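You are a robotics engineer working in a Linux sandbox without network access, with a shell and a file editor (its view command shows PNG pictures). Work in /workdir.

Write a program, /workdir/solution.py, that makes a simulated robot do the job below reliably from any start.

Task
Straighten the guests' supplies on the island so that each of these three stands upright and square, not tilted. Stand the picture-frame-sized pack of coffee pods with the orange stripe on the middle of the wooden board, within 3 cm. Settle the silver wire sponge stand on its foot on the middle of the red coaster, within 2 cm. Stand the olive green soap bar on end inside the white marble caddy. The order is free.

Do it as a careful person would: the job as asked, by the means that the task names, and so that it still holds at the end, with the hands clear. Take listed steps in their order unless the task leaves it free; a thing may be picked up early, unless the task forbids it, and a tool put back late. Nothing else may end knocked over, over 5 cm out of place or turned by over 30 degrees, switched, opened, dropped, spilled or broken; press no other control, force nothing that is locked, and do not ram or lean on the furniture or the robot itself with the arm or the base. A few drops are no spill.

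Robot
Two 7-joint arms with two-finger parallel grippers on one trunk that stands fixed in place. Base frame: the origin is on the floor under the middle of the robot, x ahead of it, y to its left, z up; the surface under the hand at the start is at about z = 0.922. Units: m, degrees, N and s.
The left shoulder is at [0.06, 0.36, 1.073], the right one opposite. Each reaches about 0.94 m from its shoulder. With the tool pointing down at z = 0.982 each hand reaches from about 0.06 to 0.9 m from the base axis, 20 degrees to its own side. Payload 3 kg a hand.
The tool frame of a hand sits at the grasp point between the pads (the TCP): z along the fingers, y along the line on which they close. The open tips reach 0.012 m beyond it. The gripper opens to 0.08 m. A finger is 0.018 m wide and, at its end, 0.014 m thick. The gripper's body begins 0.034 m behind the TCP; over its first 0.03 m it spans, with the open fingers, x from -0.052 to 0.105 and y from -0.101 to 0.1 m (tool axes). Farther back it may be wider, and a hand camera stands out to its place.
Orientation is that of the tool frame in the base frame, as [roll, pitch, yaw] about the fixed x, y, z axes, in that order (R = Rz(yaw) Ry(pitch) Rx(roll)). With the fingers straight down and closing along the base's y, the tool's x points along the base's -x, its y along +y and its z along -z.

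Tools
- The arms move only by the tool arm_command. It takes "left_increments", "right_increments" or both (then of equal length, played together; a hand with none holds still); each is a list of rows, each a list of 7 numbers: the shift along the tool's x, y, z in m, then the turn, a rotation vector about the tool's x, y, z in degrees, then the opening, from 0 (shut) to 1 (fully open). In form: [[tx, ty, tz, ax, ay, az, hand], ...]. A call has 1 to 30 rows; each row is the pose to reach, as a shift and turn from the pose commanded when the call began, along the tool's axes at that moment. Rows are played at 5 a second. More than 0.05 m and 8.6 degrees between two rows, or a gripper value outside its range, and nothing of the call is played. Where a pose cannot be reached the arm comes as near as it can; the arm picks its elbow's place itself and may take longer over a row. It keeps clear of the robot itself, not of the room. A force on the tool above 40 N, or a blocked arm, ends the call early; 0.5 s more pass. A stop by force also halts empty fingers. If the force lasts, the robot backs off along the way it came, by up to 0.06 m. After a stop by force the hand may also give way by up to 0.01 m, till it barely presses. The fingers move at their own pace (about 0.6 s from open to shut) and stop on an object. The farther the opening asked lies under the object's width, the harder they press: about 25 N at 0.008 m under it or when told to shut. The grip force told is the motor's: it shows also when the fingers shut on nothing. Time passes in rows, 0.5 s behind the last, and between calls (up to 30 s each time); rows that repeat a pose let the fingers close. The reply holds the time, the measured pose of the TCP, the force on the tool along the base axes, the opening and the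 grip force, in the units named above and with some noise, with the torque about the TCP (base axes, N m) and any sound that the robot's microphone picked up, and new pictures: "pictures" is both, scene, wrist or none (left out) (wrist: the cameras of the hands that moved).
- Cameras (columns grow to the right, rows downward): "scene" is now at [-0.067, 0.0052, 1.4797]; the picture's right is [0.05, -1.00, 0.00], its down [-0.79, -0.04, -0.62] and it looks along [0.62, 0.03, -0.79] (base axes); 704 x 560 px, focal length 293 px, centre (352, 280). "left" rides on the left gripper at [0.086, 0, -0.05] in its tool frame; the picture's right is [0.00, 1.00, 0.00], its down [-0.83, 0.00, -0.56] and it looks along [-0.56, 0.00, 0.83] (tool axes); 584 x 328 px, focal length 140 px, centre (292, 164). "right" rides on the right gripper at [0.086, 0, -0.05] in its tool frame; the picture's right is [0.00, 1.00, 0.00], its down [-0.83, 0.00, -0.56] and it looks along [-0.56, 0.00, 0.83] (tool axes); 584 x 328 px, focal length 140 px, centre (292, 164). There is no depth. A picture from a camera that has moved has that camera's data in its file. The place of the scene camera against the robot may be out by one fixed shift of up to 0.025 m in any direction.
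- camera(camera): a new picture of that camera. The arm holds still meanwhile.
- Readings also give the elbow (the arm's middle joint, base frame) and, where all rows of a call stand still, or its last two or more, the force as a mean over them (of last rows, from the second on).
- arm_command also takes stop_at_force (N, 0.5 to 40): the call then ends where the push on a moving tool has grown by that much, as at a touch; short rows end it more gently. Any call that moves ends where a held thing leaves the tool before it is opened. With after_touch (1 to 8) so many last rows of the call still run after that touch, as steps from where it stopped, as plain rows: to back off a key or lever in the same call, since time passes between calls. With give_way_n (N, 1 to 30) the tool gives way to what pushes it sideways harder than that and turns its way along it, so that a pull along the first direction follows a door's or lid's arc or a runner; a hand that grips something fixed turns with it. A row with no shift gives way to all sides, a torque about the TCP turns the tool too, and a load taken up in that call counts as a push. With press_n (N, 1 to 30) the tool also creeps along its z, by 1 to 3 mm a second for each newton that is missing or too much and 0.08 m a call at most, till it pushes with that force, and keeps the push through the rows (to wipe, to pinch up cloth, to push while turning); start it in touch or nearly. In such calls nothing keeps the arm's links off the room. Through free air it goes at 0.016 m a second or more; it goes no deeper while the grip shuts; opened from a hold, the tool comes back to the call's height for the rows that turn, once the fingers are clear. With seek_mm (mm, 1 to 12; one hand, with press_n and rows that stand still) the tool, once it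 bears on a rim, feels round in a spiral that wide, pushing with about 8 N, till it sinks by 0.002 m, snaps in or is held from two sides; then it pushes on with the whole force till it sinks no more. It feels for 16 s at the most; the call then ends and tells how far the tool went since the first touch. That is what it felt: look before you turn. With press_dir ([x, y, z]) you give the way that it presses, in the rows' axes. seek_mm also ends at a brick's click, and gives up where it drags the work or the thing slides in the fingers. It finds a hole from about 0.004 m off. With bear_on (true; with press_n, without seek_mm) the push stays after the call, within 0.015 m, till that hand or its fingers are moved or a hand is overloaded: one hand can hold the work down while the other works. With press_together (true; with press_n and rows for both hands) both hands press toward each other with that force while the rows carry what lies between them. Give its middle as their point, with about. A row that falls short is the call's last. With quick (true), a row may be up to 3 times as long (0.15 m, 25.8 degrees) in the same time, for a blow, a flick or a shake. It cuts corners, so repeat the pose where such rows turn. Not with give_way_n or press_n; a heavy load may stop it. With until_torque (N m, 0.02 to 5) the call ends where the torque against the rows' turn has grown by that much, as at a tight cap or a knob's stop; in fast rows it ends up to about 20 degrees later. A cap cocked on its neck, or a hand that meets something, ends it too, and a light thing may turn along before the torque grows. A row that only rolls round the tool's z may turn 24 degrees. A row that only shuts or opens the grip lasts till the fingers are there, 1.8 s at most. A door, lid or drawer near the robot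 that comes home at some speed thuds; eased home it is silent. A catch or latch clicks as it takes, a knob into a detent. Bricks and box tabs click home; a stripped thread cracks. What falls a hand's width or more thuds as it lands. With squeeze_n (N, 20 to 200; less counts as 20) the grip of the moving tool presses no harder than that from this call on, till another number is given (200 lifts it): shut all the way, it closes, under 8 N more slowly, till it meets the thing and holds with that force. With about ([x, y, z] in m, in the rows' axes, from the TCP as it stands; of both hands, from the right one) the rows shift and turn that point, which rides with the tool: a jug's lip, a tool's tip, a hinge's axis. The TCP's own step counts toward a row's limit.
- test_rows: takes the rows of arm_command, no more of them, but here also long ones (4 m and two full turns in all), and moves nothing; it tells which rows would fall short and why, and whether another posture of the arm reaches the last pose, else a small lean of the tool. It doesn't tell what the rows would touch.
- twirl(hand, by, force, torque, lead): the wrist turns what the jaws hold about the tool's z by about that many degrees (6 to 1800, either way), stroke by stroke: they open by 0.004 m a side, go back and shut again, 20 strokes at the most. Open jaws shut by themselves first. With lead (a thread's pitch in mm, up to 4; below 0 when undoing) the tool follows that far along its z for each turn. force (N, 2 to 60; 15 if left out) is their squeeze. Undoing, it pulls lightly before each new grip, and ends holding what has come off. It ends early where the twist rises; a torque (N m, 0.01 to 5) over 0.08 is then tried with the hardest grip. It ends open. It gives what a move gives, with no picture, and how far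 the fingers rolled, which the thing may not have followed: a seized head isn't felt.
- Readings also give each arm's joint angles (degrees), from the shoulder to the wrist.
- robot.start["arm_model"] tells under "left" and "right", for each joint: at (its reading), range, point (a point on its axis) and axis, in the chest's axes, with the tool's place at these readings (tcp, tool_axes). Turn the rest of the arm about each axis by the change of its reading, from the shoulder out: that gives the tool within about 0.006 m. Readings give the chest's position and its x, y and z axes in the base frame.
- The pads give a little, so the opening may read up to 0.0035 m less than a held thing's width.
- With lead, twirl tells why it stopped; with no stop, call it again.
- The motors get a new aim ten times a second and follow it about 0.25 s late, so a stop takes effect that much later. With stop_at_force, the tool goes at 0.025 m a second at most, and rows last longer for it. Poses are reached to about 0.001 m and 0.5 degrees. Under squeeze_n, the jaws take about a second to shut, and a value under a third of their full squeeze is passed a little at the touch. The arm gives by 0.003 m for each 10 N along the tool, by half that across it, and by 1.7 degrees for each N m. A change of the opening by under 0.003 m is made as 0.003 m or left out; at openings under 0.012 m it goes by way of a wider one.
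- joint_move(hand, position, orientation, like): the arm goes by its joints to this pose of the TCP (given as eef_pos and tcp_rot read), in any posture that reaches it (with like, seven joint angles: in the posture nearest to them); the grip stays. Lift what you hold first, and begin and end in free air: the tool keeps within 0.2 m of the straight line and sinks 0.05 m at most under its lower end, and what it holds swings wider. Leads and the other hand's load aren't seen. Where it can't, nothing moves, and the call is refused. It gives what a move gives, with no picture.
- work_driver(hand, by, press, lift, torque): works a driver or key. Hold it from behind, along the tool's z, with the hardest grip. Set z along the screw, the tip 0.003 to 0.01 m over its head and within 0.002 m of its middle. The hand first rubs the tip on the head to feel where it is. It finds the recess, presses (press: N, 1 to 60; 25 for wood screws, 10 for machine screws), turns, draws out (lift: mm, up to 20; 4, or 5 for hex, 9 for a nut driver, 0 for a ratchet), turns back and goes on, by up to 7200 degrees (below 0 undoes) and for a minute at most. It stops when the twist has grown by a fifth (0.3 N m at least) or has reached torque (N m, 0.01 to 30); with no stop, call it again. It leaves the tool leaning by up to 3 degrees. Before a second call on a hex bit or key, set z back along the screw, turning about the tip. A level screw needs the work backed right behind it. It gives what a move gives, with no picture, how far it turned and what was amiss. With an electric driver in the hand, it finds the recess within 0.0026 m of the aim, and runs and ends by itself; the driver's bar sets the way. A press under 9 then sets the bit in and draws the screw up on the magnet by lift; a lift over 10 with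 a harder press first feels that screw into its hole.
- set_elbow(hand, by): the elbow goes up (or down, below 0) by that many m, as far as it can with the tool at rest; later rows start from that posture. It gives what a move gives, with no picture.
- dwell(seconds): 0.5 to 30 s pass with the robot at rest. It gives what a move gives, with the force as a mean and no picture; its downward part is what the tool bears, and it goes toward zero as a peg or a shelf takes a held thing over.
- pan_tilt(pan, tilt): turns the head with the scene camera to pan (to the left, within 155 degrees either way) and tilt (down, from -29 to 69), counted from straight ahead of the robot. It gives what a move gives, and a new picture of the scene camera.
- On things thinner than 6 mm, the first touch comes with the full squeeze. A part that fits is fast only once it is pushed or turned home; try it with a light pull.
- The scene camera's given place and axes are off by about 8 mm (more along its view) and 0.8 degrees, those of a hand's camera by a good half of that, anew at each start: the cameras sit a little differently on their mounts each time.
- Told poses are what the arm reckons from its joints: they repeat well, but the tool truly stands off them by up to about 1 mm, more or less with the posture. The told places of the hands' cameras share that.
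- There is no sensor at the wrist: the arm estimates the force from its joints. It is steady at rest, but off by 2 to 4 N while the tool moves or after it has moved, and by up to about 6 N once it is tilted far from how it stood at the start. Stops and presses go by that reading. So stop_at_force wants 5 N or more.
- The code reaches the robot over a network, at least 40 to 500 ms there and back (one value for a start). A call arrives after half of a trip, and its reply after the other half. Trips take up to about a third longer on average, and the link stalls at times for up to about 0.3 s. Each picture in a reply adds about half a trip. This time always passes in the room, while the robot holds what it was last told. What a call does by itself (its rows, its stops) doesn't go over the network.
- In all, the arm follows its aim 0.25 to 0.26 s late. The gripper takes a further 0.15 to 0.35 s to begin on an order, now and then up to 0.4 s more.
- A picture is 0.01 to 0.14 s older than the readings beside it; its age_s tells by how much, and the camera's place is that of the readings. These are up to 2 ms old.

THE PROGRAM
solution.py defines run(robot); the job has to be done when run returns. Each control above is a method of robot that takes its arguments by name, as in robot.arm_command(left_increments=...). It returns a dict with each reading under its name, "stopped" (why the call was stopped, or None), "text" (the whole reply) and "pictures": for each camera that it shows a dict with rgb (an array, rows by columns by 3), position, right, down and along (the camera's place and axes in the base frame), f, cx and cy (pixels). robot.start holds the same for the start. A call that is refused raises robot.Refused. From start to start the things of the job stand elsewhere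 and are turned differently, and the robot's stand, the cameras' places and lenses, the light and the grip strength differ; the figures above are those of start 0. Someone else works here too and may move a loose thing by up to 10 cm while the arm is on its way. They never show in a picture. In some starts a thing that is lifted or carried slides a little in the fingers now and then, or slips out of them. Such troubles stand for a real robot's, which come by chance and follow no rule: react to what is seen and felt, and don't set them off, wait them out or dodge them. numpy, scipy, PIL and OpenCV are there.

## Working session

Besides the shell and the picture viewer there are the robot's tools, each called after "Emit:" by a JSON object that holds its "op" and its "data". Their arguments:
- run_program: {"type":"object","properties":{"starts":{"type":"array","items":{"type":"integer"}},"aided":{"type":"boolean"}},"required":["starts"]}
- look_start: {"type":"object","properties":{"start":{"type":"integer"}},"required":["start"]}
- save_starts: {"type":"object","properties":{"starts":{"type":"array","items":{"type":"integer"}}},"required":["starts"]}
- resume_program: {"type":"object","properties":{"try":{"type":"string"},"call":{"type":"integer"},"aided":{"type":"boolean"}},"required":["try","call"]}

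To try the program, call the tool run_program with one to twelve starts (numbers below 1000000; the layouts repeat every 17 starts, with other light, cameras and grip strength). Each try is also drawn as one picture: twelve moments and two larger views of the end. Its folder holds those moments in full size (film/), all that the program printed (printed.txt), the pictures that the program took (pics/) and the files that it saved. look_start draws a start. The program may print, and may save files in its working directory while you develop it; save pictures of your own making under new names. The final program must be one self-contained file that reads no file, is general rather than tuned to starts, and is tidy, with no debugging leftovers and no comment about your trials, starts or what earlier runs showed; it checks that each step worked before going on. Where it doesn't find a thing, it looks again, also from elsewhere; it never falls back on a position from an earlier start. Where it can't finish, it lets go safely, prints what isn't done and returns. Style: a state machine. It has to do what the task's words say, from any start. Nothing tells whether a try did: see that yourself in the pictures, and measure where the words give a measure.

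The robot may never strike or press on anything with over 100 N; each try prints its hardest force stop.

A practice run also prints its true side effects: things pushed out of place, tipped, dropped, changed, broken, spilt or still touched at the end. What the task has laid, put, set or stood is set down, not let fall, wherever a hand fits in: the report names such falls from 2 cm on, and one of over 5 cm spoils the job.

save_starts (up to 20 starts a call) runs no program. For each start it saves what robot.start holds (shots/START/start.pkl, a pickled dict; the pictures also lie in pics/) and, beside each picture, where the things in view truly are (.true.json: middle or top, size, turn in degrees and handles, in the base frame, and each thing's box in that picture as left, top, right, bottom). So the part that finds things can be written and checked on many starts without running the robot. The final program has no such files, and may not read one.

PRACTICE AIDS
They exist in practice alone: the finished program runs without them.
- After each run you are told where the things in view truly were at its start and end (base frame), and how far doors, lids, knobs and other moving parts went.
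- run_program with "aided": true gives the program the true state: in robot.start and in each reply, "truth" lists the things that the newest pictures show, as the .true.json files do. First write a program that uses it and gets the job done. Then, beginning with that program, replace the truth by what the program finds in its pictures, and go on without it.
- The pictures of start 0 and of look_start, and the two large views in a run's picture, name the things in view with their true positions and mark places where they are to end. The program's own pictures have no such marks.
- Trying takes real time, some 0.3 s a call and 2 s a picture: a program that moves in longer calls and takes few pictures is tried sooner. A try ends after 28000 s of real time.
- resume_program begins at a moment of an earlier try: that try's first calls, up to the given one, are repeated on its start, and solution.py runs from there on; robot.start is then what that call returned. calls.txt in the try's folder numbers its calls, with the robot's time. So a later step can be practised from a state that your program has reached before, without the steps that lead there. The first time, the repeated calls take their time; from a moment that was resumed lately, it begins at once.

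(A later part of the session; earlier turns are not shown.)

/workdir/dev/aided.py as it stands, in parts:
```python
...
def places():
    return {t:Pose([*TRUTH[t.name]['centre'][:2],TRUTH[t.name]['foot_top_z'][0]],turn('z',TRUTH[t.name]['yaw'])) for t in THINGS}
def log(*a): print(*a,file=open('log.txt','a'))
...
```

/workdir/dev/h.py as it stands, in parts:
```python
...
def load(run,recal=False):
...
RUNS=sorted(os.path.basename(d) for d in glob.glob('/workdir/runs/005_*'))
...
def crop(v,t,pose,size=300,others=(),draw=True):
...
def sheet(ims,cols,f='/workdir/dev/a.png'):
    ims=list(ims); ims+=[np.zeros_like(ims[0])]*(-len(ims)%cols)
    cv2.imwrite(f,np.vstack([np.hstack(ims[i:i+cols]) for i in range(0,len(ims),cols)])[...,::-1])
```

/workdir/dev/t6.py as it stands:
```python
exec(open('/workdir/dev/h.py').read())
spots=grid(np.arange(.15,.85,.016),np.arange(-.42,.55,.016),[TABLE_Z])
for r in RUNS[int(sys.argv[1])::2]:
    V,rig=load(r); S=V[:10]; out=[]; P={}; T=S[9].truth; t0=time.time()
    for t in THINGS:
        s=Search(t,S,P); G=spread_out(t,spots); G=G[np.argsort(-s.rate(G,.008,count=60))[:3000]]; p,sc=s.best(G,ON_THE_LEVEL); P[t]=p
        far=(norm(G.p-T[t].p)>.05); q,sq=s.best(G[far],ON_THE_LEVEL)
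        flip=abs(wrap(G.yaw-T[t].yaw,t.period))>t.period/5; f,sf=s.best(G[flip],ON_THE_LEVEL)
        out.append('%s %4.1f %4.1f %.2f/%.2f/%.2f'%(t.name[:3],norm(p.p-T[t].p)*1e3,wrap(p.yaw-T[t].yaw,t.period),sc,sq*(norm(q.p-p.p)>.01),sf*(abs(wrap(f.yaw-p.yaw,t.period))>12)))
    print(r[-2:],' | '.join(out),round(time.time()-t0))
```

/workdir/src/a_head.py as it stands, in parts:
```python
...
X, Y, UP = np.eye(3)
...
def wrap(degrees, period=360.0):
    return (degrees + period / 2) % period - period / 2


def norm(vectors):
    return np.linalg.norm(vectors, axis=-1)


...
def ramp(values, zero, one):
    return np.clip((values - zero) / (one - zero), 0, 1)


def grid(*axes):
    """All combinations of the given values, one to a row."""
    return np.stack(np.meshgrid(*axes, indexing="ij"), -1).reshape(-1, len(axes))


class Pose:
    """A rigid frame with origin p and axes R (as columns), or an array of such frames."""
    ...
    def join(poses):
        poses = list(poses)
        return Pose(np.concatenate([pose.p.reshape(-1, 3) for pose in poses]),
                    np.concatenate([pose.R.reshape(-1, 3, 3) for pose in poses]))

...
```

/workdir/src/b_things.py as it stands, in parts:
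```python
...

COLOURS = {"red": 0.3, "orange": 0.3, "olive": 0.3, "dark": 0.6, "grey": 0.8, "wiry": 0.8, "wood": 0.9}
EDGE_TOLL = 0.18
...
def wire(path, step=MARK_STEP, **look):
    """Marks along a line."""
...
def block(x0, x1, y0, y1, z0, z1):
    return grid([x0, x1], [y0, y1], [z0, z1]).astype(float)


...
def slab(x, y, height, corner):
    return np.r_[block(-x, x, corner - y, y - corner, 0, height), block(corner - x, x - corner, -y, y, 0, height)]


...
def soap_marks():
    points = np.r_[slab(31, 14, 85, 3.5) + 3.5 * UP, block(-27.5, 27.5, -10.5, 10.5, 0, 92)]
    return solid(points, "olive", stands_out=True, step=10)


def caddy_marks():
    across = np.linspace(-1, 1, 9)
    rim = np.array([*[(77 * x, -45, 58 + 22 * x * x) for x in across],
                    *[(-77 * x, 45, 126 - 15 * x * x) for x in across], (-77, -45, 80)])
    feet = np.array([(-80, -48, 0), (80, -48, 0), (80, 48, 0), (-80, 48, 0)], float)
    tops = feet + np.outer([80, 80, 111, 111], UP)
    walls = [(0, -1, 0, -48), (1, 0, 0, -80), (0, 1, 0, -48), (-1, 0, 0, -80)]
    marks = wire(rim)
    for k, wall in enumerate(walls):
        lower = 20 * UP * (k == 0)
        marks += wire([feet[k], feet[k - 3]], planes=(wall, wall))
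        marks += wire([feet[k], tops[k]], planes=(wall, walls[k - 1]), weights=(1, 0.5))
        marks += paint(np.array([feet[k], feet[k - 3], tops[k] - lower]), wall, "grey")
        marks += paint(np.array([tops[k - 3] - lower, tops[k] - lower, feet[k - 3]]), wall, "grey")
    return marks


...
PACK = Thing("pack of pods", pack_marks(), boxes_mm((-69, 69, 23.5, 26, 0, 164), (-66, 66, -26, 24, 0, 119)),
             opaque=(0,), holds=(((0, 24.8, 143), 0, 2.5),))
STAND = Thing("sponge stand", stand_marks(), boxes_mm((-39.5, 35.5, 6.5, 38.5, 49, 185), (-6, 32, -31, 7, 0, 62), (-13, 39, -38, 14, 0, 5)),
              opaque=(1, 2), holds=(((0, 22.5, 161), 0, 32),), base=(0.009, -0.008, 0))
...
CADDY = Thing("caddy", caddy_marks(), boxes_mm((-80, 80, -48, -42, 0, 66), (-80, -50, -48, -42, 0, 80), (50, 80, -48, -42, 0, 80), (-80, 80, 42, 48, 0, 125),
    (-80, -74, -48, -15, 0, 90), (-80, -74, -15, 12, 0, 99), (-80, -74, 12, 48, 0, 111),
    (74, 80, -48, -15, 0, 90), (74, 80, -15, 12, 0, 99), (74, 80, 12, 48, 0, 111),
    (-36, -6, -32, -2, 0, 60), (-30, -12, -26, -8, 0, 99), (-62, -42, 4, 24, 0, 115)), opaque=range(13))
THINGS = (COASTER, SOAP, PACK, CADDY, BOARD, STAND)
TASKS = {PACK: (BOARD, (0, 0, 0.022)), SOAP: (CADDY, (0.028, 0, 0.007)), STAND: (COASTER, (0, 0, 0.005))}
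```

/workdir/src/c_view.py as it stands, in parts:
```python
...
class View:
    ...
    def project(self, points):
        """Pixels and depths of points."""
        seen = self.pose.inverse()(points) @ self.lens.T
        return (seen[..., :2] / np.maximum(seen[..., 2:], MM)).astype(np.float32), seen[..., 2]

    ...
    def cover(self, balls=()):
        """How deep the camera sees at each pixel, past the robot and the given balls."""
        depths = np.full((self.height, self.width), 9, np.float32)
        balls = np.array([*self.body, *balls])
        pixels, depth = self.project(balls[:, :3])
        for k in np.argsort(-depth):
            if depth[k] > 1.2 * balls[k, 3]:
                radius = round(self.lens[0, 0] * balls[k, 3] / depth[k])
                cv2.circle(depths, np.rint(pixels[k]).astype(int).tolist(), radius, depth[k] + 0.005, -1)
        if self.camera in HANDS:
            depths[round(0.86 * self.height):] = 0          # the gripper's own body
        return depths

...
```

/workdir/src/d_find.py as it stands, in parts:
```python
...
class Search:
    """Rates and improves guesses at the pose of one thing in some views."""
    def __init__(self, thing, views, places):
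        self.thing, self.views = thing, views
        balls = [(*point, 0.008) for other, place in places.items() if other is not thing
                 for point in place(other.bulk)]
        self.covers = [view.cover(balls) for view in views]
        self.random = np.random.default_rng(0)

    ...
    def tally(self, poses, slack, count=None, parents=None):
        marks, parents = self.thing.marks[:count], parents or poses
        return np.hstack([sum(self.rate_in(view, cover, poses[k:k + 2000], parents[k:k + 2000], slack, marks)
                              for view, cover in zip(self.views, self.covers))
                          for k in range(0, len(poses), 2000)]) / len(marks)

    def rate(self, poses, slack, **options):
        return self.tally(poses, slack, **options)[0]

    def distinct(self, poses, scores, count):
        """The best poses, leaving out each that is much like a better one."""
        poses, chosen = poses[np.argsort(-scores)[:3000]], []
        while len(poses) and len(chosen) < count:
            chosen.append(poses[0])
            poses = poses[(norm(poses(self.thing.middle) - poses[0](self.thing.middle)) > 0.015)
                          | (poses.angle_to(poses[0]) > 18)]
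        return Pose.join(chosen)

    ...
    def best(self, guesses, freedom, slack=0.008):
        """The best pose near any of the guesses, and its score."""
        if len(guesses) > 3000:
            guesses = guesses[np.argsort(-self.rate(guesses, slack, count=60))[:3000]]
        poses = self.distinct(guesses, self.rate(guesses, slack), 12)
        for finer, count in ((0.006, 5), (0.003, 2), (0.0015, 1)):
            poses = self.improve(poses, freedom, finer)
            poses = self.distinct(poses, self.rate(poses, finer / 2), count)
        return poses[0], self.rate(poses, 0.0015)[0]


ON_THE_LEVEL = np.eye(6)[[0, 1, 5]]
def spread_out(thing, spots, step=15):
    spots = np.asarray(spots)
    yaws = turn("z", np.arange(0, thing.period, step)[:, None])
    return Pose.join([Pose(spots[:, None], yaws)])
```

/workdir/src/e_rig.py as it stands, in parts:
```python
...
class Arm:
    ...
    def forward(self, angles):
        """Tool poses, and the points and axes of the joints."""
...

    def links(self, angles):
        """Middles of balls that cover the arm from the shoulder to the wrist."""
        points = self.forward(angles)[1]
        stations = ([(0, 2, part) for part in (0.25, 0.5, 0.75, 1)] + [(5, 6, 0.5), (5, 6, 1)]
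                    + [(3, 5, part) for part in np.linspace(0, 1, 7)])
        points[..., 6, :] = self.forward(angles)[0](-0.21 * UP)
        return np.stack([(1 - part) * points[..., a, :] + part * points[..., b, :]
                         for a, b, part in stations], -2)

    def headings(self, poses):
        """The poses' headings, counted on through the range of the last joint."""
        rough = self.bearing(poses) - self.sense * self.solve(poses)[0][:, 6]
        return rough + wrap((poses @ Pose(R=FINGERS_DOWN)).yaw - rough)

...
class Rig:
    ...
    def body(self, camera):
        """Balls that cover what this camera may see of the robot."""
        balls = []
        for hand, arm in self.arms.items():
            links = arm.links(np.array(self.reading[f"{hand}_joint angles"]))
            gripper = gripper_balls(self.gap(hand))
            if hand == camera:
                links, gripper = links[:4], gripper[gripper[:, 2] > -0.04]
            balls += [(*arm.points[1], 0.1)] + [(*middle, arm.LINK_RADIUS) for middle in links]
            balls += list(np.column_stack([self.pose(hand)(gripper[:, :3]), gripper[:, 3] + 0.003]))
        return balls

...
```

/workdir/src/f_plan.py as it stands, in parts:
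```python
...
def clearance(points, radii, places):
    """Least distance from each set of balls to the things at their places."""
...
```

```bash
cd /workdir && python - <<'E'
s=open('/workdir/src/b_things.py').read()
s=s.replace('''    marks = wire(rim)
''','''    marks = wire(rim) + wire([(-80, -60, 0), (92, -60, 0), (92, 48, 0)], planes=walls[:2], colour="wood")
    for x, y, z in ((-21, -17, 64), (-52, 14, 80)):                   # two bottle stoppers stand in it
        marks += wire([(x, y, z), (x, y, z + 12)], 1, planes=((0, -0.7, 0.7, -70),) * 2, colour="dark", weights=(0, 2))
''').replace("opaque=(0,), holds=(((0, 24.8","opaque=(0, 1), holds=(((0, 24.8").replace('"wiry": 0.8','"wiry": 0.6')
s=s.replace(''' + wire([(-80, -60, 0), (92, -60, 0), (92, 48, 0)], planes=walls[:2], colour="wood")''','')
open('/workdir/src/b_things.py','w').write(s)
s=open('/workdir/src/d_find.py').read()
s=s.replace('''        balls = [(*point, 0.008) for other, place in places.items() if other is not thing
                 for point in place(other.bulk)]
''','''        self.others = {other: place for other, place in places.items() if other is not thing}
        balls = [(*point, 0.008) for other, place in self.others.items() for point in place(other.bulk)]
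''').replace('''        if len(guesses) > 3000:
            guesses = guesses[np.argsort(-self.rate(guesses, slack, count=60))[:3000]]
        poses = self.distinct(guesses, self.rate(guesses, slack), 12)
''','''        if len(guesses) > 4000:
            guesses = guesses[np.argsort(-self.rate(guesses, slack, count=60))[:4000]]
        poses = self.distinct(guesses, slack, 16)
''').replace("self.distinct(poses, self.rate(poses, finer / 2), count)","self.distinct(poses, finer / 2, count)").replace("def distinct(self, poses, scores, count):","def distinct(self, poses, slack, count):").replace('''        poses, chosen = poses[np.argsort(-scores)[:3000]], []''','''        overlap = ramp(clearance(poses(self.thing.corners), 0, self.others), -slack - 0.002, -slack - 0.006)
        poses, chosen = poses[np.argsort(overlap - self.rate(poses, slack))], []''')
open('/workdir/src/d_find.py','w').write(s)
s=open('/workdir/dev/t6.py').read()
s=s.replace("        out.append(","        if t in (CADDY,STAND,PACK): out.append(str([o.name[:3] for o in T if norm(T[o].p-q.p)<.1])+")
open('/workdir/dev/t6.py','w').write(s)
E
export OMP_NUM_THREADS=1 OPENBLAS_NUM_THREADS=1; python dev/t6.py 0 > /tmp/o0 & python dev/t6.py 1 > /tmp/o1; wait; cat /tmp/o0 /tmp/o1
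```

```text
17 []pac  0.9  0.1 2.22/0.38/0.25 | []cad  0.6  0.1 2.67/0.61/0.60 | ['pac', 'spo']spo  2.0 -0.5 1.47/1.17/1.22 15
19 []pac  1.5  0.1 2.03/0.47/0.64 | []cad  2.2  0.8 1.13/0.18/0.32 | []spo  1.9  1.5 0.59/-0.13/-0.08 14
21 ['pac']pac  0.6 -0.4 1.55/0.28/0.30 | []cad  0.9  0.4 2.39/0.62/0.62 | ['spo']spo  0.5  1.5 0.84/0.45/0.45 14
26 []pac  0.7 -0.3 1.88/0.46/0.39 | []cad  4.0 -0.4 1.97/0.27/0.27 | ['spo']spo  1.4 -1.1 1.01/0.52/0.66 13
28 []pac  0.4 -0.5 1.60/0.38/0.38 | []cad  1.3  0.1 2.13/0.16/0.25 | ['spo']spo  2.5  0.6 1.39/1.07/1.07 14
31 []pac  0.9 -0.0 2.21/0.41/0.83 | []cad  2.9  0.0 1.82/0.35/0.33 | ['spo']spo  0.7 -0.5 1.64/1.33/1.33 14
18 []pac  1.2 -0.0 2.20/0.39/0.78 | []cad  4.6  0.3 2.13/0.53/0.53 | ['pac', 'spo']spo  1.2 -0.1 1.07/0.70/0.70 15
20 []pac  0.5  0.1 2.50/0.50/0.72 | []cad  2.7 -0.9 1.23/0.22/0.22 | ['spo']spo  0.9  1.0 1.10/0.74/0.74 14
24 ['pac']pac  0.3  0.1 2.27/0.92/0.51 | []cad  2.0 -0.2 2.44/0.31/0.31 | ['spo']spo  1.0  0.4 1.05/0.76/0.76 14
27 []pac  1.3  0.4 2.52/0.16/0.76 | []cad  2.0  0.4 1.06/0.53/0.53 | ['spo']spo  2.1 -0.4 0.90/0.67/0.66 14
29 ['pac']pac  2.1 -0.2 2.44/1.43/0.71 | []cad  3.2 -0.2 1.19/0.71/0.69 | ['spo']spo  1.9  0.5 0.94/0.59/0.60 14
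33 []pac  2.0 -0.9 1.78/0.39/0.63 | []cad  1.1  0.7 1.84/0.25/0.23 | ['pac', 'spo']spo  1.3 -0.8 1.03/0.63/0.64 14
```

```bash
cd /workdir && python - <<'E'
s=open('/workdir/src/b_things.py').read()
s=s.replace('''18.5)])''','''18.5)], step=6)''').replace("22)])","22)], step=8)")
open('/workdir/src/b_things.py','w').write(s)
s=open('/workdir/src/d_find.py').read()
s=s.replace('''        if len(guesses) > 4000:
            guesses = guesses[np.argsort(-self.rate(guesses, slack, count=60))[:4000]]
''','''        guesses = guesses[np.argsort(-self.rate(guesses, slack, count=70))[:600 + len(guesses) // 30]]
''').replace("return poses[0], self.rate(poses, 0.0015)[0]","return poses[0], *self.tally(poses, 0.0015)[:, 0]")
open('/workdir/src/d_find.py','w').write(s)
E
cat > dev/t7.py <<'E'
exec(open('/workdir/dev/h.py').read())
R=[]; rng=np.random.default_rng(1)
for r in RUNS[int(sys.argv[1])::2]:
    V,rig=load(r)
    for g in sorted({v.group for v in V[10:55]}):
        S=[v for v in V if v.group==g]; T=S[0].truth; tag=S[0].tag
        if len(S)<3 or tag.startswith('left') or len(T)<6: continue
        for t in THINGS:
            mine=t.name in tag; sup=any(k.name in tag and v[0] is t for k,v in TASKS.items())
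            if tag.startswith('at') and not mine or tag.startswith('over') and not sup: continue
            t0=time.time(); s=Search(t,S,T); a=np.arange(-.128,.13,.016); off=np.r_[rng.uniform(-.07,.07,2),0]
            G=spread_out(t,T[t].p+off+grid(a,a,[0])); p,sc,w=s.best(G,ON_THE_LEVEL); dt=time.time()-t0
            n,sn,wn=s.best(Pose.join([T[t]]),ON_THE_LEVEL)
            f,sf,wf=s.best(G[norm(G.p-T[t].p)>.04],ON_THE_LEVEL)
            e=lambda p:(norm(p.p-T[t].p)*1e3,abs(wrap(p.yaw-T[t].yaw,t.period)))
            R.append((r[-2:],g,t.name,tag.split()[0]+'*'*mine,*e(p),sc,w,*e(n),sn,wn,*e(f),sf,wf,dt))
        for v in S: v.__dict__.pop('evidence',0)
pickle.dump(R,open(f'/tmp/R{sys.argv[1]}.pkl','wb'))
E
cat > dev/t7s.py <<'E'
import pickle,numpy as np
np.set_printoptions(suppress=True,linewidth=200,precision=2)
R=pickle.load(open('/tmp/R0.pkl','rb'))+pickle.load(open('/tmp/R1.pkl','rb'))
for k in sorted({(r[2],r[3]) for r in R}):
    X=np.array([r[4:] for r in R if (r[2],r[3])==k],float); far=X[X[:,8]>12]
    print(k[0][:5],k[1].ljust(6),len(X),'miss',(X[:,0]>8).sum(),'err',np.percentile(X[:,4],[50,100]).round(1),np.percentile(X[:,5],[50,100]).round(1),'w',np.percentile(X[:,7],[0,50]),'q',np.percentile(X[:,6]/(X[:,7]+.01),[0,10,50]),'false q',np.percentile(far[:,10]/(far[:,11]+.01),[50,100]) if len(far) else '','margin',(far[:,6]-far[:,10]).min().round(2) if len(far) else '','%.1fs'%X[:,12].mean())
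E
export OMP_NUM_THREADS=1 OPENBLAS_NUM_THREADS=1; python dev/t7.py 0 & python dev/t7.py 1; wait; python dev/t7s.py
```

```text
caddy hover  36 miss 2 err [2.7 9. ] [0.8 6.6] w [0.37 1.76] q [0.17 0.25 0.29] false q [0.1  0.22] margin -0.0 0.2s
caddy over   10 miss 1 err [3.2 9. ] [0.3 4. ] w [1.75 2.37] q [0.26 0.28 0.31] false q [0.1  0.18] margin 0.33 0.5s
caddy review 34 miss 0 err [2.2 5.3] [0.4 2.4] w [1.24 2.58] q [0.26 0.28 0.3 ] false q [0.06 0.11] margin 0.28 0.2s
coast hover  36 miss 0 err [0.9 2.4] [0.4 3.1] w [1.16 2.47] q [0.34 0.38 0.59] false q [0.13 0.32] margin 0.45 0.4s
coast over   12 miss 0 err [1. 2.] [0.6 2. ] w [1.64 1.81] q [0.49 0.49 0.54] false q [0.09 0.24] margin 0.68 0.4s
coast review 34 miss 0 err [1. 3.] [0.6 1.6] w [1.44 1.99] q [0.23 0.27 0.38] false q [-0.04  0.27] margin 0.34 0.4s
pack  at*    12 miss 0 err [1.2 4.2] [0.4 1.4] w [1.29 1.78] q [0.18 0.18 0.24] false q [0.18 0.21] margin 0.08 0.5s
pack  hover  24 miss 2 err [ 1.4 10.3] [0.5 3. ] w [0.25 2.  ] q [0.14 0.19 0.33] false q [0.32 0.4 ] margin -0.06 0.1s
pack  hover* 12 miss 0 err [1.  2.4] [0.2 1.2] w [1.44 2.2 ] q [0.24 0.25 0.32] false q [0.16 0.21] margin 0.17 0.2s
pack  review 34 miss 0 err [1.  6.6] [0.4 2.5] w [0.49 2.21] q [0.18 0.22 0.31] false q [0.35 0.42] margin 0.04 0.1s
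soap  at*    11 miss 0 err [2.8 5.6] [1.3 5.6] w [1.74 2.26] q [0.13 0.14 0.27] false q [0.19 0.28] margin 0.05 0.5s
soap  hover  24 miss 0 err [2.3 4.5] [ 3.2 10. ] w [1.04 2.5 ] q [0.26 0.29 0.39] false q [0.18 0.33] margin 0.14 0.1s
soap  hover* 12 miss 0 err [1.3 3.3] [1.1 3.6] w [1.68 2.58] q [0.18 0.26 0.35] false q [0.17 0.25] margin 0.2 0.1s
soap  review 34 miss 0 err [2.5 4.2] [2.6 6.6] w [0.86 2.44] q [0.26 0.3  0.37] false q [0.17 0.45] margin 0.16 0.1s
spong at*    12 miss 0 err [1.1 1.8] [0.8 2.2] w [1.39 2.61] q [0.04 0.09 0.15] false q [0.07 0.15] margin 0.1 0.5s
spong hover  24 miss 0 err [1.1 3.3] [1.  3.4] w [1.03 1.96] q [0.08 0.1  0.18] false q [0.09 0.27] margin 0.04 0.2s
spong hover* 12 miss 0 err [1.1 1.9] [0.9 2.8] w [1.71 2.93] q [0.08 0.14 0.17] false q [0.09 0.18] margin 0.15 0.2s
spong review 34 miss 0 err [1.2 3.1] [1.3 3.8] w [1.55 2.5 ] q [0.05 0.07 0.14] false q [0.07 0.14] margin 0.08 0.2s
woode hover  36 miss 0 err [1. 2.] [0.3 1. ] w [1.26 2.16] q [0.3  0.4  0.47] false q [0.26 0.37] margin 0.13 0.1s
woode over   12 miss 0 err [1.  1.8] [0.2 0.6] w [2.01 2.16] q [0.42 0.43 0.46] false q [0.23 0.3 ] margin 0.45 0.4s
woode review 34 miss 0 err [1.1 2.5] [0.2 1. ] w [1.63 2.58] q [0.41 0.42 0.47] false q [0.25 0.33] margin 0.3 0.1s
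```

```bash
cd /workdir && cat > dev/t8.py <<'E'
exec(open('/workdir/dev/h.py').read())
R=pickle.load(open('/tmp/R0.pkl','rb'))+pickle.load(open('/tmp/R1.pkl','rb'))
sel=sorted([r for r in R if r[2]=='caddy' and r[3]=='over'],key=lambda r:-r[8])[:3]+sorted([r for r in R if r[2]=='soap bar' and r[3]=='at*'],key=lambda r:-r[8])[:3]+sorted([r for r in R if r[2]=='sponge stand' and r[3]=='at*'],key=lambda r:r[10]/r[11])[:2]
ims=[]
for r in sel:
    print(r[:4],np.round(r[8:12],2))
    V,rig=load('005_start'+r[0]); S=[v for v in V if v.group==r[1]]; t=[t for t in THINGS if t.name==r[2]][0]; T=S[0].truth
    n=Search(t,S,T).best(Pose.join([T[t]]),ON_THE_LEVEL)[0]
    ims+=[crop(v,t,T[t],300,[n]) for v in S]
sheet(ims,6)
E
python dev/t8.py
```

```text
('18', 34, 'caddy', 'over') [9.05 4.03 0.53 1.99]
('26', 49, 'caddy', 'over') [4.34 0.46 0.75 2.67]
('18', 49, 'caddy', 'over') [3.68 0.18 0.84 2.66]
('19', 46, 'soap bar', 'at*') [5.58 0.92 0.3  2.26]
('31', 46, 'soap bar', 'at*') [4.97 0.07 0.52 2.41]
('21', 46, 'soap bar', 'at*') [3.09 4.79 0.71 2.03]
('24', 31, 'sponge stand', 'at*') [1.58 0.9  0.09 2.39]
('19', 31, 'sponge stand', 'at*') [0.93 2.21 0.27 3.03]
```

View /workdir/dev/a.png

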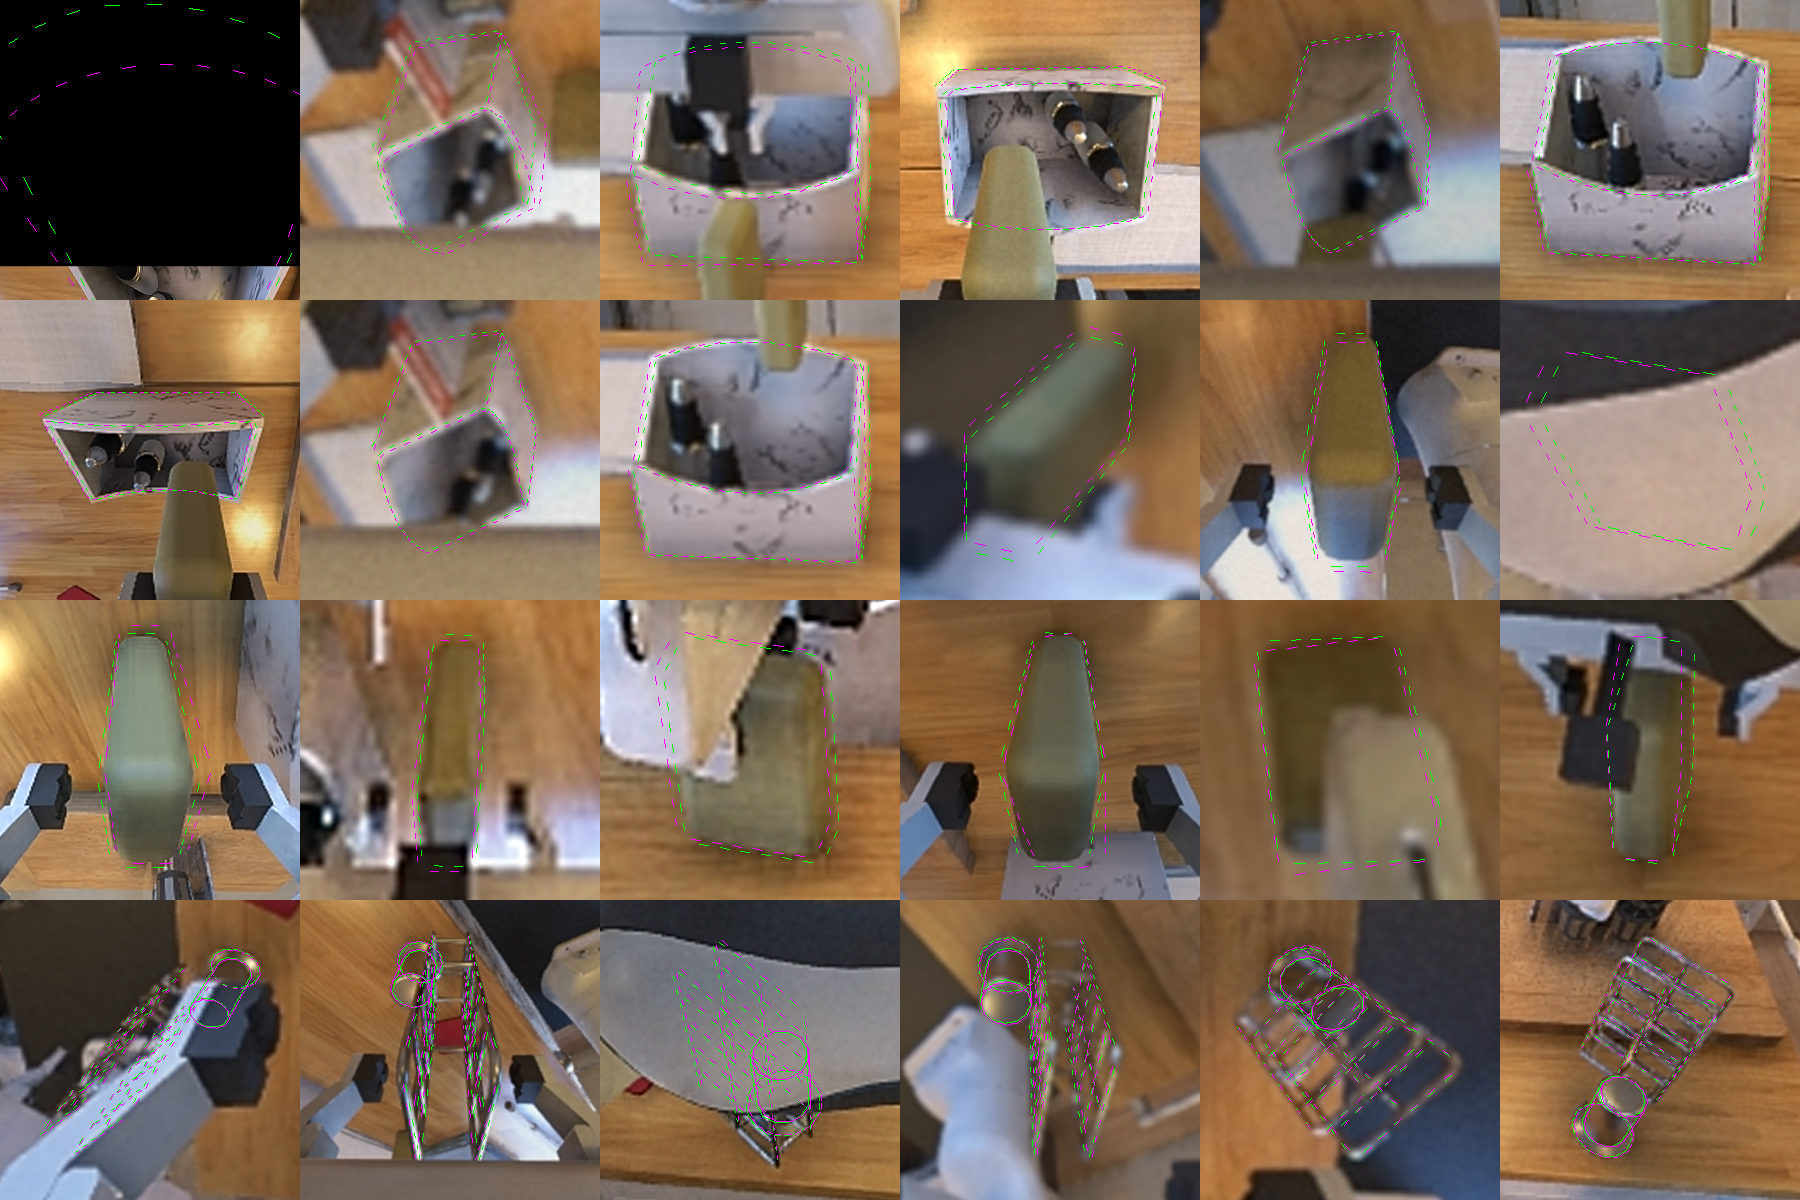

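```bash
cd /workdir && python - <<'E'
s=open('/workdir/src/b_things.py').read()
s=s.replace("np.r_[slab(31, 14, 85, 3.5) + 3.5 * UP, block(-27.5, 27.5, -10.5, 10.5, 0, 92)]","np.r_[slab(30.5, 13.7, 82, 5) + 5 * UP, block(-25.5, 25.5, -8.7, 8.7, 0, 92)]")
s=s.replace("(77 * x, -45, 58","(80 * x, -48, 58").replace("(-77 * x, 45, 126","(-80 * x, 48, 126").replace("(-77, -45, 80)","(-80, -48, 80)").replace("marks = wire(rim)","marks = wire(rim, 18) + wire(rim * (74 / 80, 42 / 48, 1), 18)")
open('/workdir/src/b_things.py','w').write(s)
E
cat > dev/t9.py <<'E'
exec(open('/workdir/dev/h.py').read())
ims=[]
for r,g in (('19',46),('24',31),('31',46),('18',34),('20',19),('26',16)):
    V,rig=load('005_start'+r); v=[v for v in V if v.group==g][2]; cov=v.cover()
    ims.append(cv2.resize((v.rgb*np.where(cov<5,.7,1)[...,None]+(cov<5)[...,None]*[0,60,0]).astype(np.uint8),None,fx=.7,fy=.7))
sheet(ims,3); a=rig.arms['left']; print(a.points.round(3),a.limits.T)
E
python dev/t9.py
```

```text
[[ 0.06   0.36   1.073]
 [ 0.06   0.36   1.073]
 [-0.177  0.343  1.281]
 [-0.124  0.355  1.343]
 [ 0.247  0.417  1.457]
 [ 0.247  0.417  1.457]
 [ 0.334  0.43   1.35 ]] [[-164.  -99. -164.    6. -164.  -33. -209.]
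 [ 164.   99.  164.  174.  164.  179.  119.]]
```

View /workdir/dev/a.png

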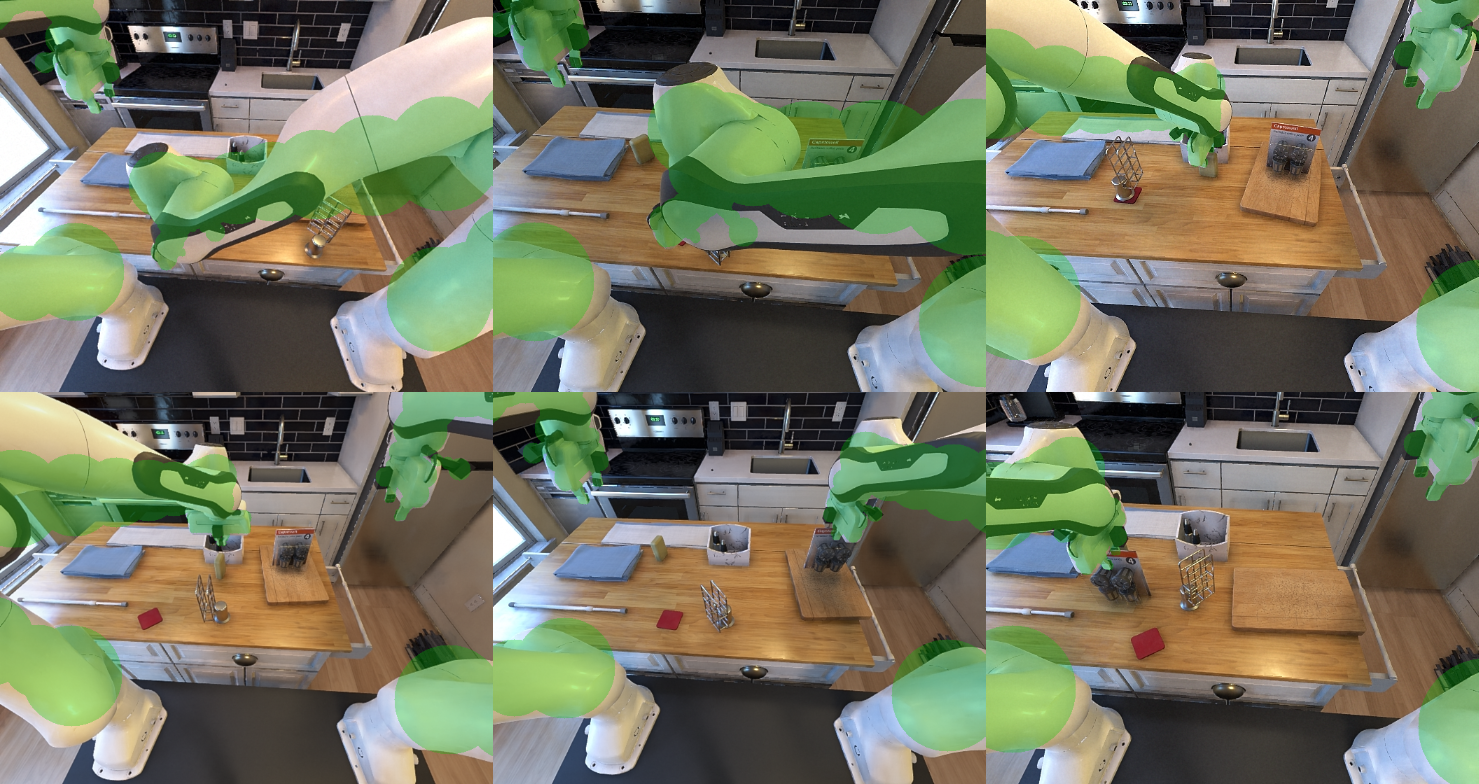

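```bash
cd /workdir && python - <<'E'
s=open('/workdir/src/e_rig.py').read()
old=s[s.index('    def links(self'):s.index('    def headings(')]
new='''    def links(self, angles):
        """Middles of balls that cover the arm from the shoulder to the wrist."""
        tool, points, axes = self.forward(angles)
        shoulder, _, upper, elbow, wrist = np.moveaxis(points, -2, 0)[:5]
        forearm, across = axes[..., 4, :], axes[..., 5, :]
        balls = [shoulder + part * (upper - shoulder) for part in (0, 0.3, 0.6, 0.9)] + [elbow]
        balls += [wrist - back * forearm - aside * across for back, aside in
                  ((0.35, 0), (0.28, 0), (0.21, 0.01), (0.14, 0.05), (0.07, 0.075), (0, 0.07), (0, 0))]
        return np.stack(balls + [tool(-back * UP) for back in (0.18, 0.24)], -2)

'''
s=s.replace(old,new).replace("links[:4]","links[:8]")
open('/workdir/src/e_rig.py','w').write(s)
s=open('/workdir/src/c_view.py').read()
s=s.replace('''        pixels, depth = self.project(balls[:, :3])
''','''        pixels, depth = self.project(balls[:, :3])
        stretch = np.sqrt(norm(balls[:, :3] - self.told.p) / abs(depth))
''').replace("balls[k, 3] / depth[k])","balls[k, 3] * stretch[k] / depth[k])")
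open('/workdir/src/c_view.py','w').write(s)
E
echo "print(a.axes.round(2), a.tool.p, a.tool.R.round(2), a.at); print(rig.arms['right'].axes.round(2))" >> dev/t9.py; python dev/t9.py; export OMP_NUM_THREADS=1 OPENBLAS_NUM_THREADS=1; python dev/t7.py 0 & python dev/t7.py 1; wait; python dev/t7s.py
```

```text
[[ 0.06   0.36   1.073]
 [ 0.06   0.36   1.073]
 [-0.177  0.343  1.281]
 [-0.124  0.355  1.343]
 [ 0.247  0.417  1.457]
 [ 0.247  0.417  1.457]
 [ 0.334  0.43   1.35 ]] [[-164.  -99. -164.    6. -164.  -33. -209.]
 [ 164.   99.  164.  174.  164.  179.  119.]]
[[ 0.    0.   -1.  ]
 [-0.07  1.    0.  ]
 [ 0.75  0.05 -0.66]
 [-0.14  0.99 -0.08]
 [-0.99 -0.15 -0.08]
 [-0.15  0.99  0.  ]
 [-0.   -0.    1.  ]] [0.3339 0.4302 1.2498] [[-1. -0.  0.]
 [-0.  1.  0.]
 [-0.  0. -1.]] [ -4.14 -48.84  -5.98 133.89  -4.57  94.75  -8.35]
[[ 0.    0.    1.  ]
 [-0.49  0.87  0.  ]
 [ 0.17  0.1   0.98]
 [-0.59  0.81  0.02]
 [ 0.81  0.59 -0.02]
 [-0.59  0.81 -0.  ]
 [ 0.    0.   -1.  ]]
caddy hover  36 miss 3 err [2.1 9. ] [0.8 3.1] w [0.24 1.77] q [0.05 0.25 0.3 ] false q [0.09 0.21] margin -0.0 0.2s
caddy over   10 miss 1 err [1.4 8.9] [0.7 4.6] w [1.7 2.5] q [0.26 0.28 0.32] false q [0.09 0.15] margin 0.3 0.5s
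caddy review 34 miss 0 err [2.  4.8] [0.7 1.5] w [1.17 2.57] q [0.27 0.29 0.31] false q [0.07 0.22] margin 0.26 0.2s
coast hover  36 miss 0 err [1.  2.3] [0.5 3.1] w [1.16 2.54] q [0.32 0.39 0.6 ] false q [0.1  0.33] margin 0.4 0.4s
coast over   12 miss 0 err [1.  1.9] [0.4 1. ] w [1.56 1.81] q [0.49 0.49 0.55] false q [0.08 0.23] margin 0.67 0.4s
coast review 34 miss 0 err [1. 3.] [0.6 1.9] w [1.42 1.99] q [0.23 0.29 0.38] false q [-0.03  0.33] margin 0.35 0.4s
pack  at*    12 miss 0 err [1.3 3.6] [0.5 1.1] w [1.24 1.78] q [0.17 0.2  0.24] false q [0.18 0.25] margin 0.12 0.5s
pack  hover  24 miss 3 err [ 1.3 18.7] [0.4 1.9] w [0.51 1.96] q [0.04 0.16 0.34] false q [0.29 0.4 ] margin -0.04 0.2s
pack  hover* 12 miss 0 err [1.  2.4] [0.2 1.1] w [1.42 2.2 ] q [0.24 0.25 0.32] false q [0.16 0.21] margin 0.17 0.1s
pack  review 34 miss 0 err [1.  4.6] [0.4 1.9] w [1.15 2.21] q [0.18 0.22 0.32] false q [0.35 0.42] margin 0.15 0.2s
soap  at*    11 miss 0 err [1.1 3.7] [0.6 4.8] w [1.69 2.18] q [0.19 0.22 0.35] false q [0.15 0.4 ] margin 0.1 0.5s
soap  hover  24 miss 0 err [1.4 5.3] [ 2.2 12. ] w [0.72 2.53] q [0.28 0.33 0.44] false q [0.15 0.32] margin 0.08 0.2s
soap  hover* 12 miss 0 err [1.1 3. ] [0.7 3.6] w [1.64 2.57] q [0.25 0.32 0.42] false q [0.16 0.24] margin 0.29 0.2s
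soap  review 34 miss 0 err [1.9 3.7] [1.5 6.2] w [0.73 2.39] q [0.28 0.33 0.4 ] false q [0.17 0.5 ] margin 0.19 0.2s
spong at*    12 miss 0 err [1.2 1.8] [0.9 2.2] w [1.31 2.2 ] q [0.04 0.09 0.15] false q [0.08 0.16] margin 0.08 0.5s
spong hover  24 miss 0 err [1.2 3.1] [1.  4.3] w [1.01 1.94] q [0.08 0.11 0.19] false q [0.08 0.18] margin 0.05 0.2s
spong hover* 12 miss 0 err [1.1 1.8] [0.8 2.2] w [1.65 2.66] q [0.08 0.13 0.17] false q [0.1  0.19] margin 0.11 0.2s
spong review 34 miss 0 err [1.2 2.9] [1.  3.8] w [1.38 2.39] q [0.05 0.07 0.14] false q [0.06 0.16] margin 0.07 0.2s
woode hover  36 miss 0 err [1. 2.] [0.3 0.9] w [1.36 2.17] q [0.23 0.38 0.48] false q [0.26 0.36] margin 0.08 0.1s
woode over   12 miss 0 err [1. 2.] [0.2 0.6] w [1.98 2.16] q [0.42 0.43 0.47] false q [0.23 0.31] margin 0.45 0.4s
woode review 34 miss 0 err [1.1 2.5] [0.2 0.9] w [1.67 2.58] q [0.41 0.42 0.47] false q [0.25 0.33] margin 0.3 0.1s
```

View /workdir/dev/a.png

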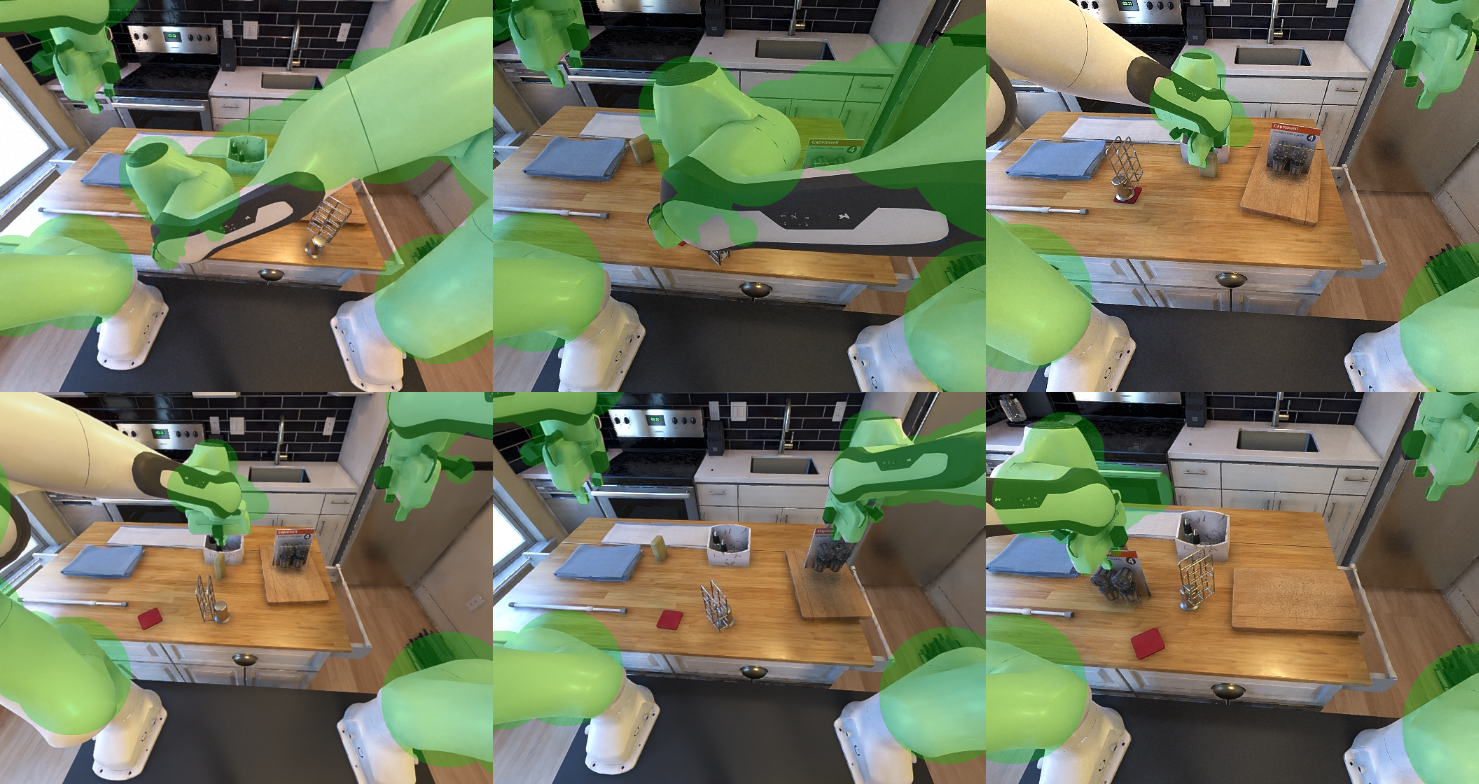

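```bash
cd /workdir && python - <<'E'
s=open('/workdir/src/e_rig.py').read()
s=s.replace("forearm, across = axes[..., 4, :], axes[..., 5, :]","forearm, across = self.sense * axes[..., 4, :], self.sense * axes[..., 5, :]").replace("- aside * across","+ aside * across")
open('/workdir/src/e_rig.py','w').write(s)
E
ls runs/005_start19; sed -n 18,30p runs/005_start19/calls.txt | cut -c1-300; cat > dev/t10.py <<'E'
exec(open('/workdir/dev/h.py').read())
for r in ('19','21','28'):
    D=pickle.load(open(f'runs/005_start{r}/log.pkl','rb')); last=None
    for l in D['log']:
        t=l['reading']['text']
        if t!=last and ('reach' in t or 'short' in t or 'clear' in t): print(r,l['tag'],[x for x in t.split('\n') if not any(k in x for k in ('force:','moment','opening','chest','head','time'))])
        last=t
E
python dev/t10.py
```

```text
calls.txt
film
film.png
log.pkl
log.txt
mounts.pkl
pics
printed.txt
solution.py
18 23.3 s camera
19 25.9 s arm_command
20 26.2 s camera
21 26.6 s camera
22 27.0 s camera
23 31.4 s arm_command
24 35.3 s arm_command
25 35.6 s camera
26 36.2 s camera
27 36.7 s camera
28 39.0 s arm_command
29 42.4 s arm_command
30 44.0 s arm_command
19 hover sponge stand ['left_eef_pos: [0.2722, -0.1398, 1.1989]', 'left_tcp_rot: [-179.2, -0.8, 53.8]', 'left_joint angles: [44.4, -3.1, 22.0, 102.8, 0.9, 81.1, -59.9]', 'left_elbow: [0.0809, 0.2961, 1.393]', 'left hand out of reach, approached as far as the arm can: row 16 (row 16: the arm would meet the other arm; short by 0.035 m and 3.0 degrees)', 'right_eef_pos: [0.4201, -0.3196, 1.27]', 'right_tcp_rot: [-180.0, -9.9, -99.7]', 'right_joint angles: [11.2, -31.7, 0.5, 120.0, -9.0, 95.2, -69.2]', 'right_elbow: [-0.0339, -0.378, 1.3849]', "left joints allow a turn about the tool's z of: [140.0, -180.0]"]
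19 at sponge stand ['left_eef_pos: [0.2703, -0.1445, 1.1901]', 'left_tcp_rot: [-179.2, -0.8, 53.3]', 'left_joint angles: [44.6, -2.4, 22.3, 103.4, 0.6, 80.0, -59.8]', 'left_elbow: [0.083, 0.294, 1.392]', 'left hand out of reach, approached as far as the arm can: row 2 (row 2: the arm would meet the other arm; short by 0.005 m and 0.0 degrees)', 'right_eef_pos: [0.4201, -0.3195, 1.27]', 'right_tcp_rot: [-180.0, -9.9, -99.7]', 'right_joint angles: [11.2, -31.7, 0.5, 120.0, -9.0, 95.2, -69.2]', 'right_elbow: [-0.0339, -0.378, 1.3849]', "left joints allow a turn about the tool's z of: [140.0, -170.0]"]
21 hover sponge stand ['left_eef_pos: [0.3303, -0.129, 1.1987]', 'left_tcp_rot: [179.8, -0.6, 128.1]', 'left_joint angles: [32.7, -0.4, 28.3, 100.0, 0.1, 81.0, 9.1]', 'left_elbow: [0.098, 0.2889, 1.3901]', 'left hand out of reach, approached as far as the arm can: row 15 (row 15: the arm would meet the other arm; short by 0.007 m and 0.0 degrees)', 'right_eef_pos: [0.4206, -0.3194, 1.2707]', 'right_tcp_rot: [-180.0, -10.1, -100.4]', 'right_joint angles: [12.4, -31.4, -0.3, 119.6, -9.5, 95.7, -68.1]', 'right_elbow: [-0.032, -0.3809, 1.3858]', "left joints allow a turn about the tool's z of: [210.0, -110.0]"]
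28 left sponge stand ['left_eef_pos: [0.4201, 0.3999, 1.2699]', 'left_tcp_rot: [179.9, -9.8, 99.8]', 'left_joint angles: [18.2, -34.2, -12.9, 121.0, -16.6, 95.3, -73.6]', 'left_elbow: [-0.0401, 0.4119, 1.38]', 'right_eef_pos: [0.2633, 0.2826, 1.1314]', 'right_tcp_rot: [-179.8, 0.2, -62.9]', 'right_joint angles: [36.5, 28.5, 47.8, 79.9, -21.1, 80.4, -32.9]', 'right_elbow: [0.184, -0.1919, 1.324]', 'right hand out of reach, approached as far as the arm can: row 5 (row 5: the arm would meet the other arm; short by 0.005 m and 0.0 degrees)', "right joints allow a turn about the tool's z of: [160.0, -80.0]"]
28 review ['left_eef_pos: [0.4202, 0.4002, 1.2698]', 'left_tcp_rot: [-180.0, -9.7, 99.8]', 'left_joint angles: [47.7, -41.3, -30.6, 119.6, -28.3, 101.9, -60.4]', 'left_elbow: [-0.0129, 0.5032, 1.357]', 'right_eef_pos: [0.2636, 0.2824, 1.1448]', 'right_tcp_rot: [-179.7, 0.2, -63.0]', 'right_joint angles: [36.9, 28.4, 47.8, 78.0, -20.9, 82.2, -33.2]', 'right_elbow: [0.1821, -0.192, 1.3252]', 'right hand out of reach, approached as far as the arm can: row 2 (row 2: the arm would meet the other arm; short by 0.024 m and 0.0 degrees)', "left joints allow a turn about the tool's z of: [230.0, 0.0]", "right joints allow a turn about the tool's z of: [160.0, 0.0]"]
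28 hover soap bar ['left_eef_pos: [0.4071, 0.3391, 1.256]', 'left_tcp_rot: [178.7, -8.3, 108.8]', 'left_joint angles: [97.1, -68.1, -40.5, 118.8, -46.0, 123.7, -15.5]', 'left_elbow: [0.1468, 0.6211, 1.249]', 'left hand out of reach, approached as far as the arm can: row 3 (row 3: the arm would meet the other arm; short by 0.011 m and 2.0 degrees)', 'right_eef_pos: [0.2629, 0.2825, 1.1453]', 'right_tcp_rot: [-179.7, 0.2, -62.9]', 'right_joint angles: [37.0, 28.5, 47.8, 77.9, -21.0, 82.3, -33.2]', 'right_elbow: [0.1819, -0.1909, 1.3241]', "left joints allow a turn about the tool's z of: [230.0, 0.0]"]
```

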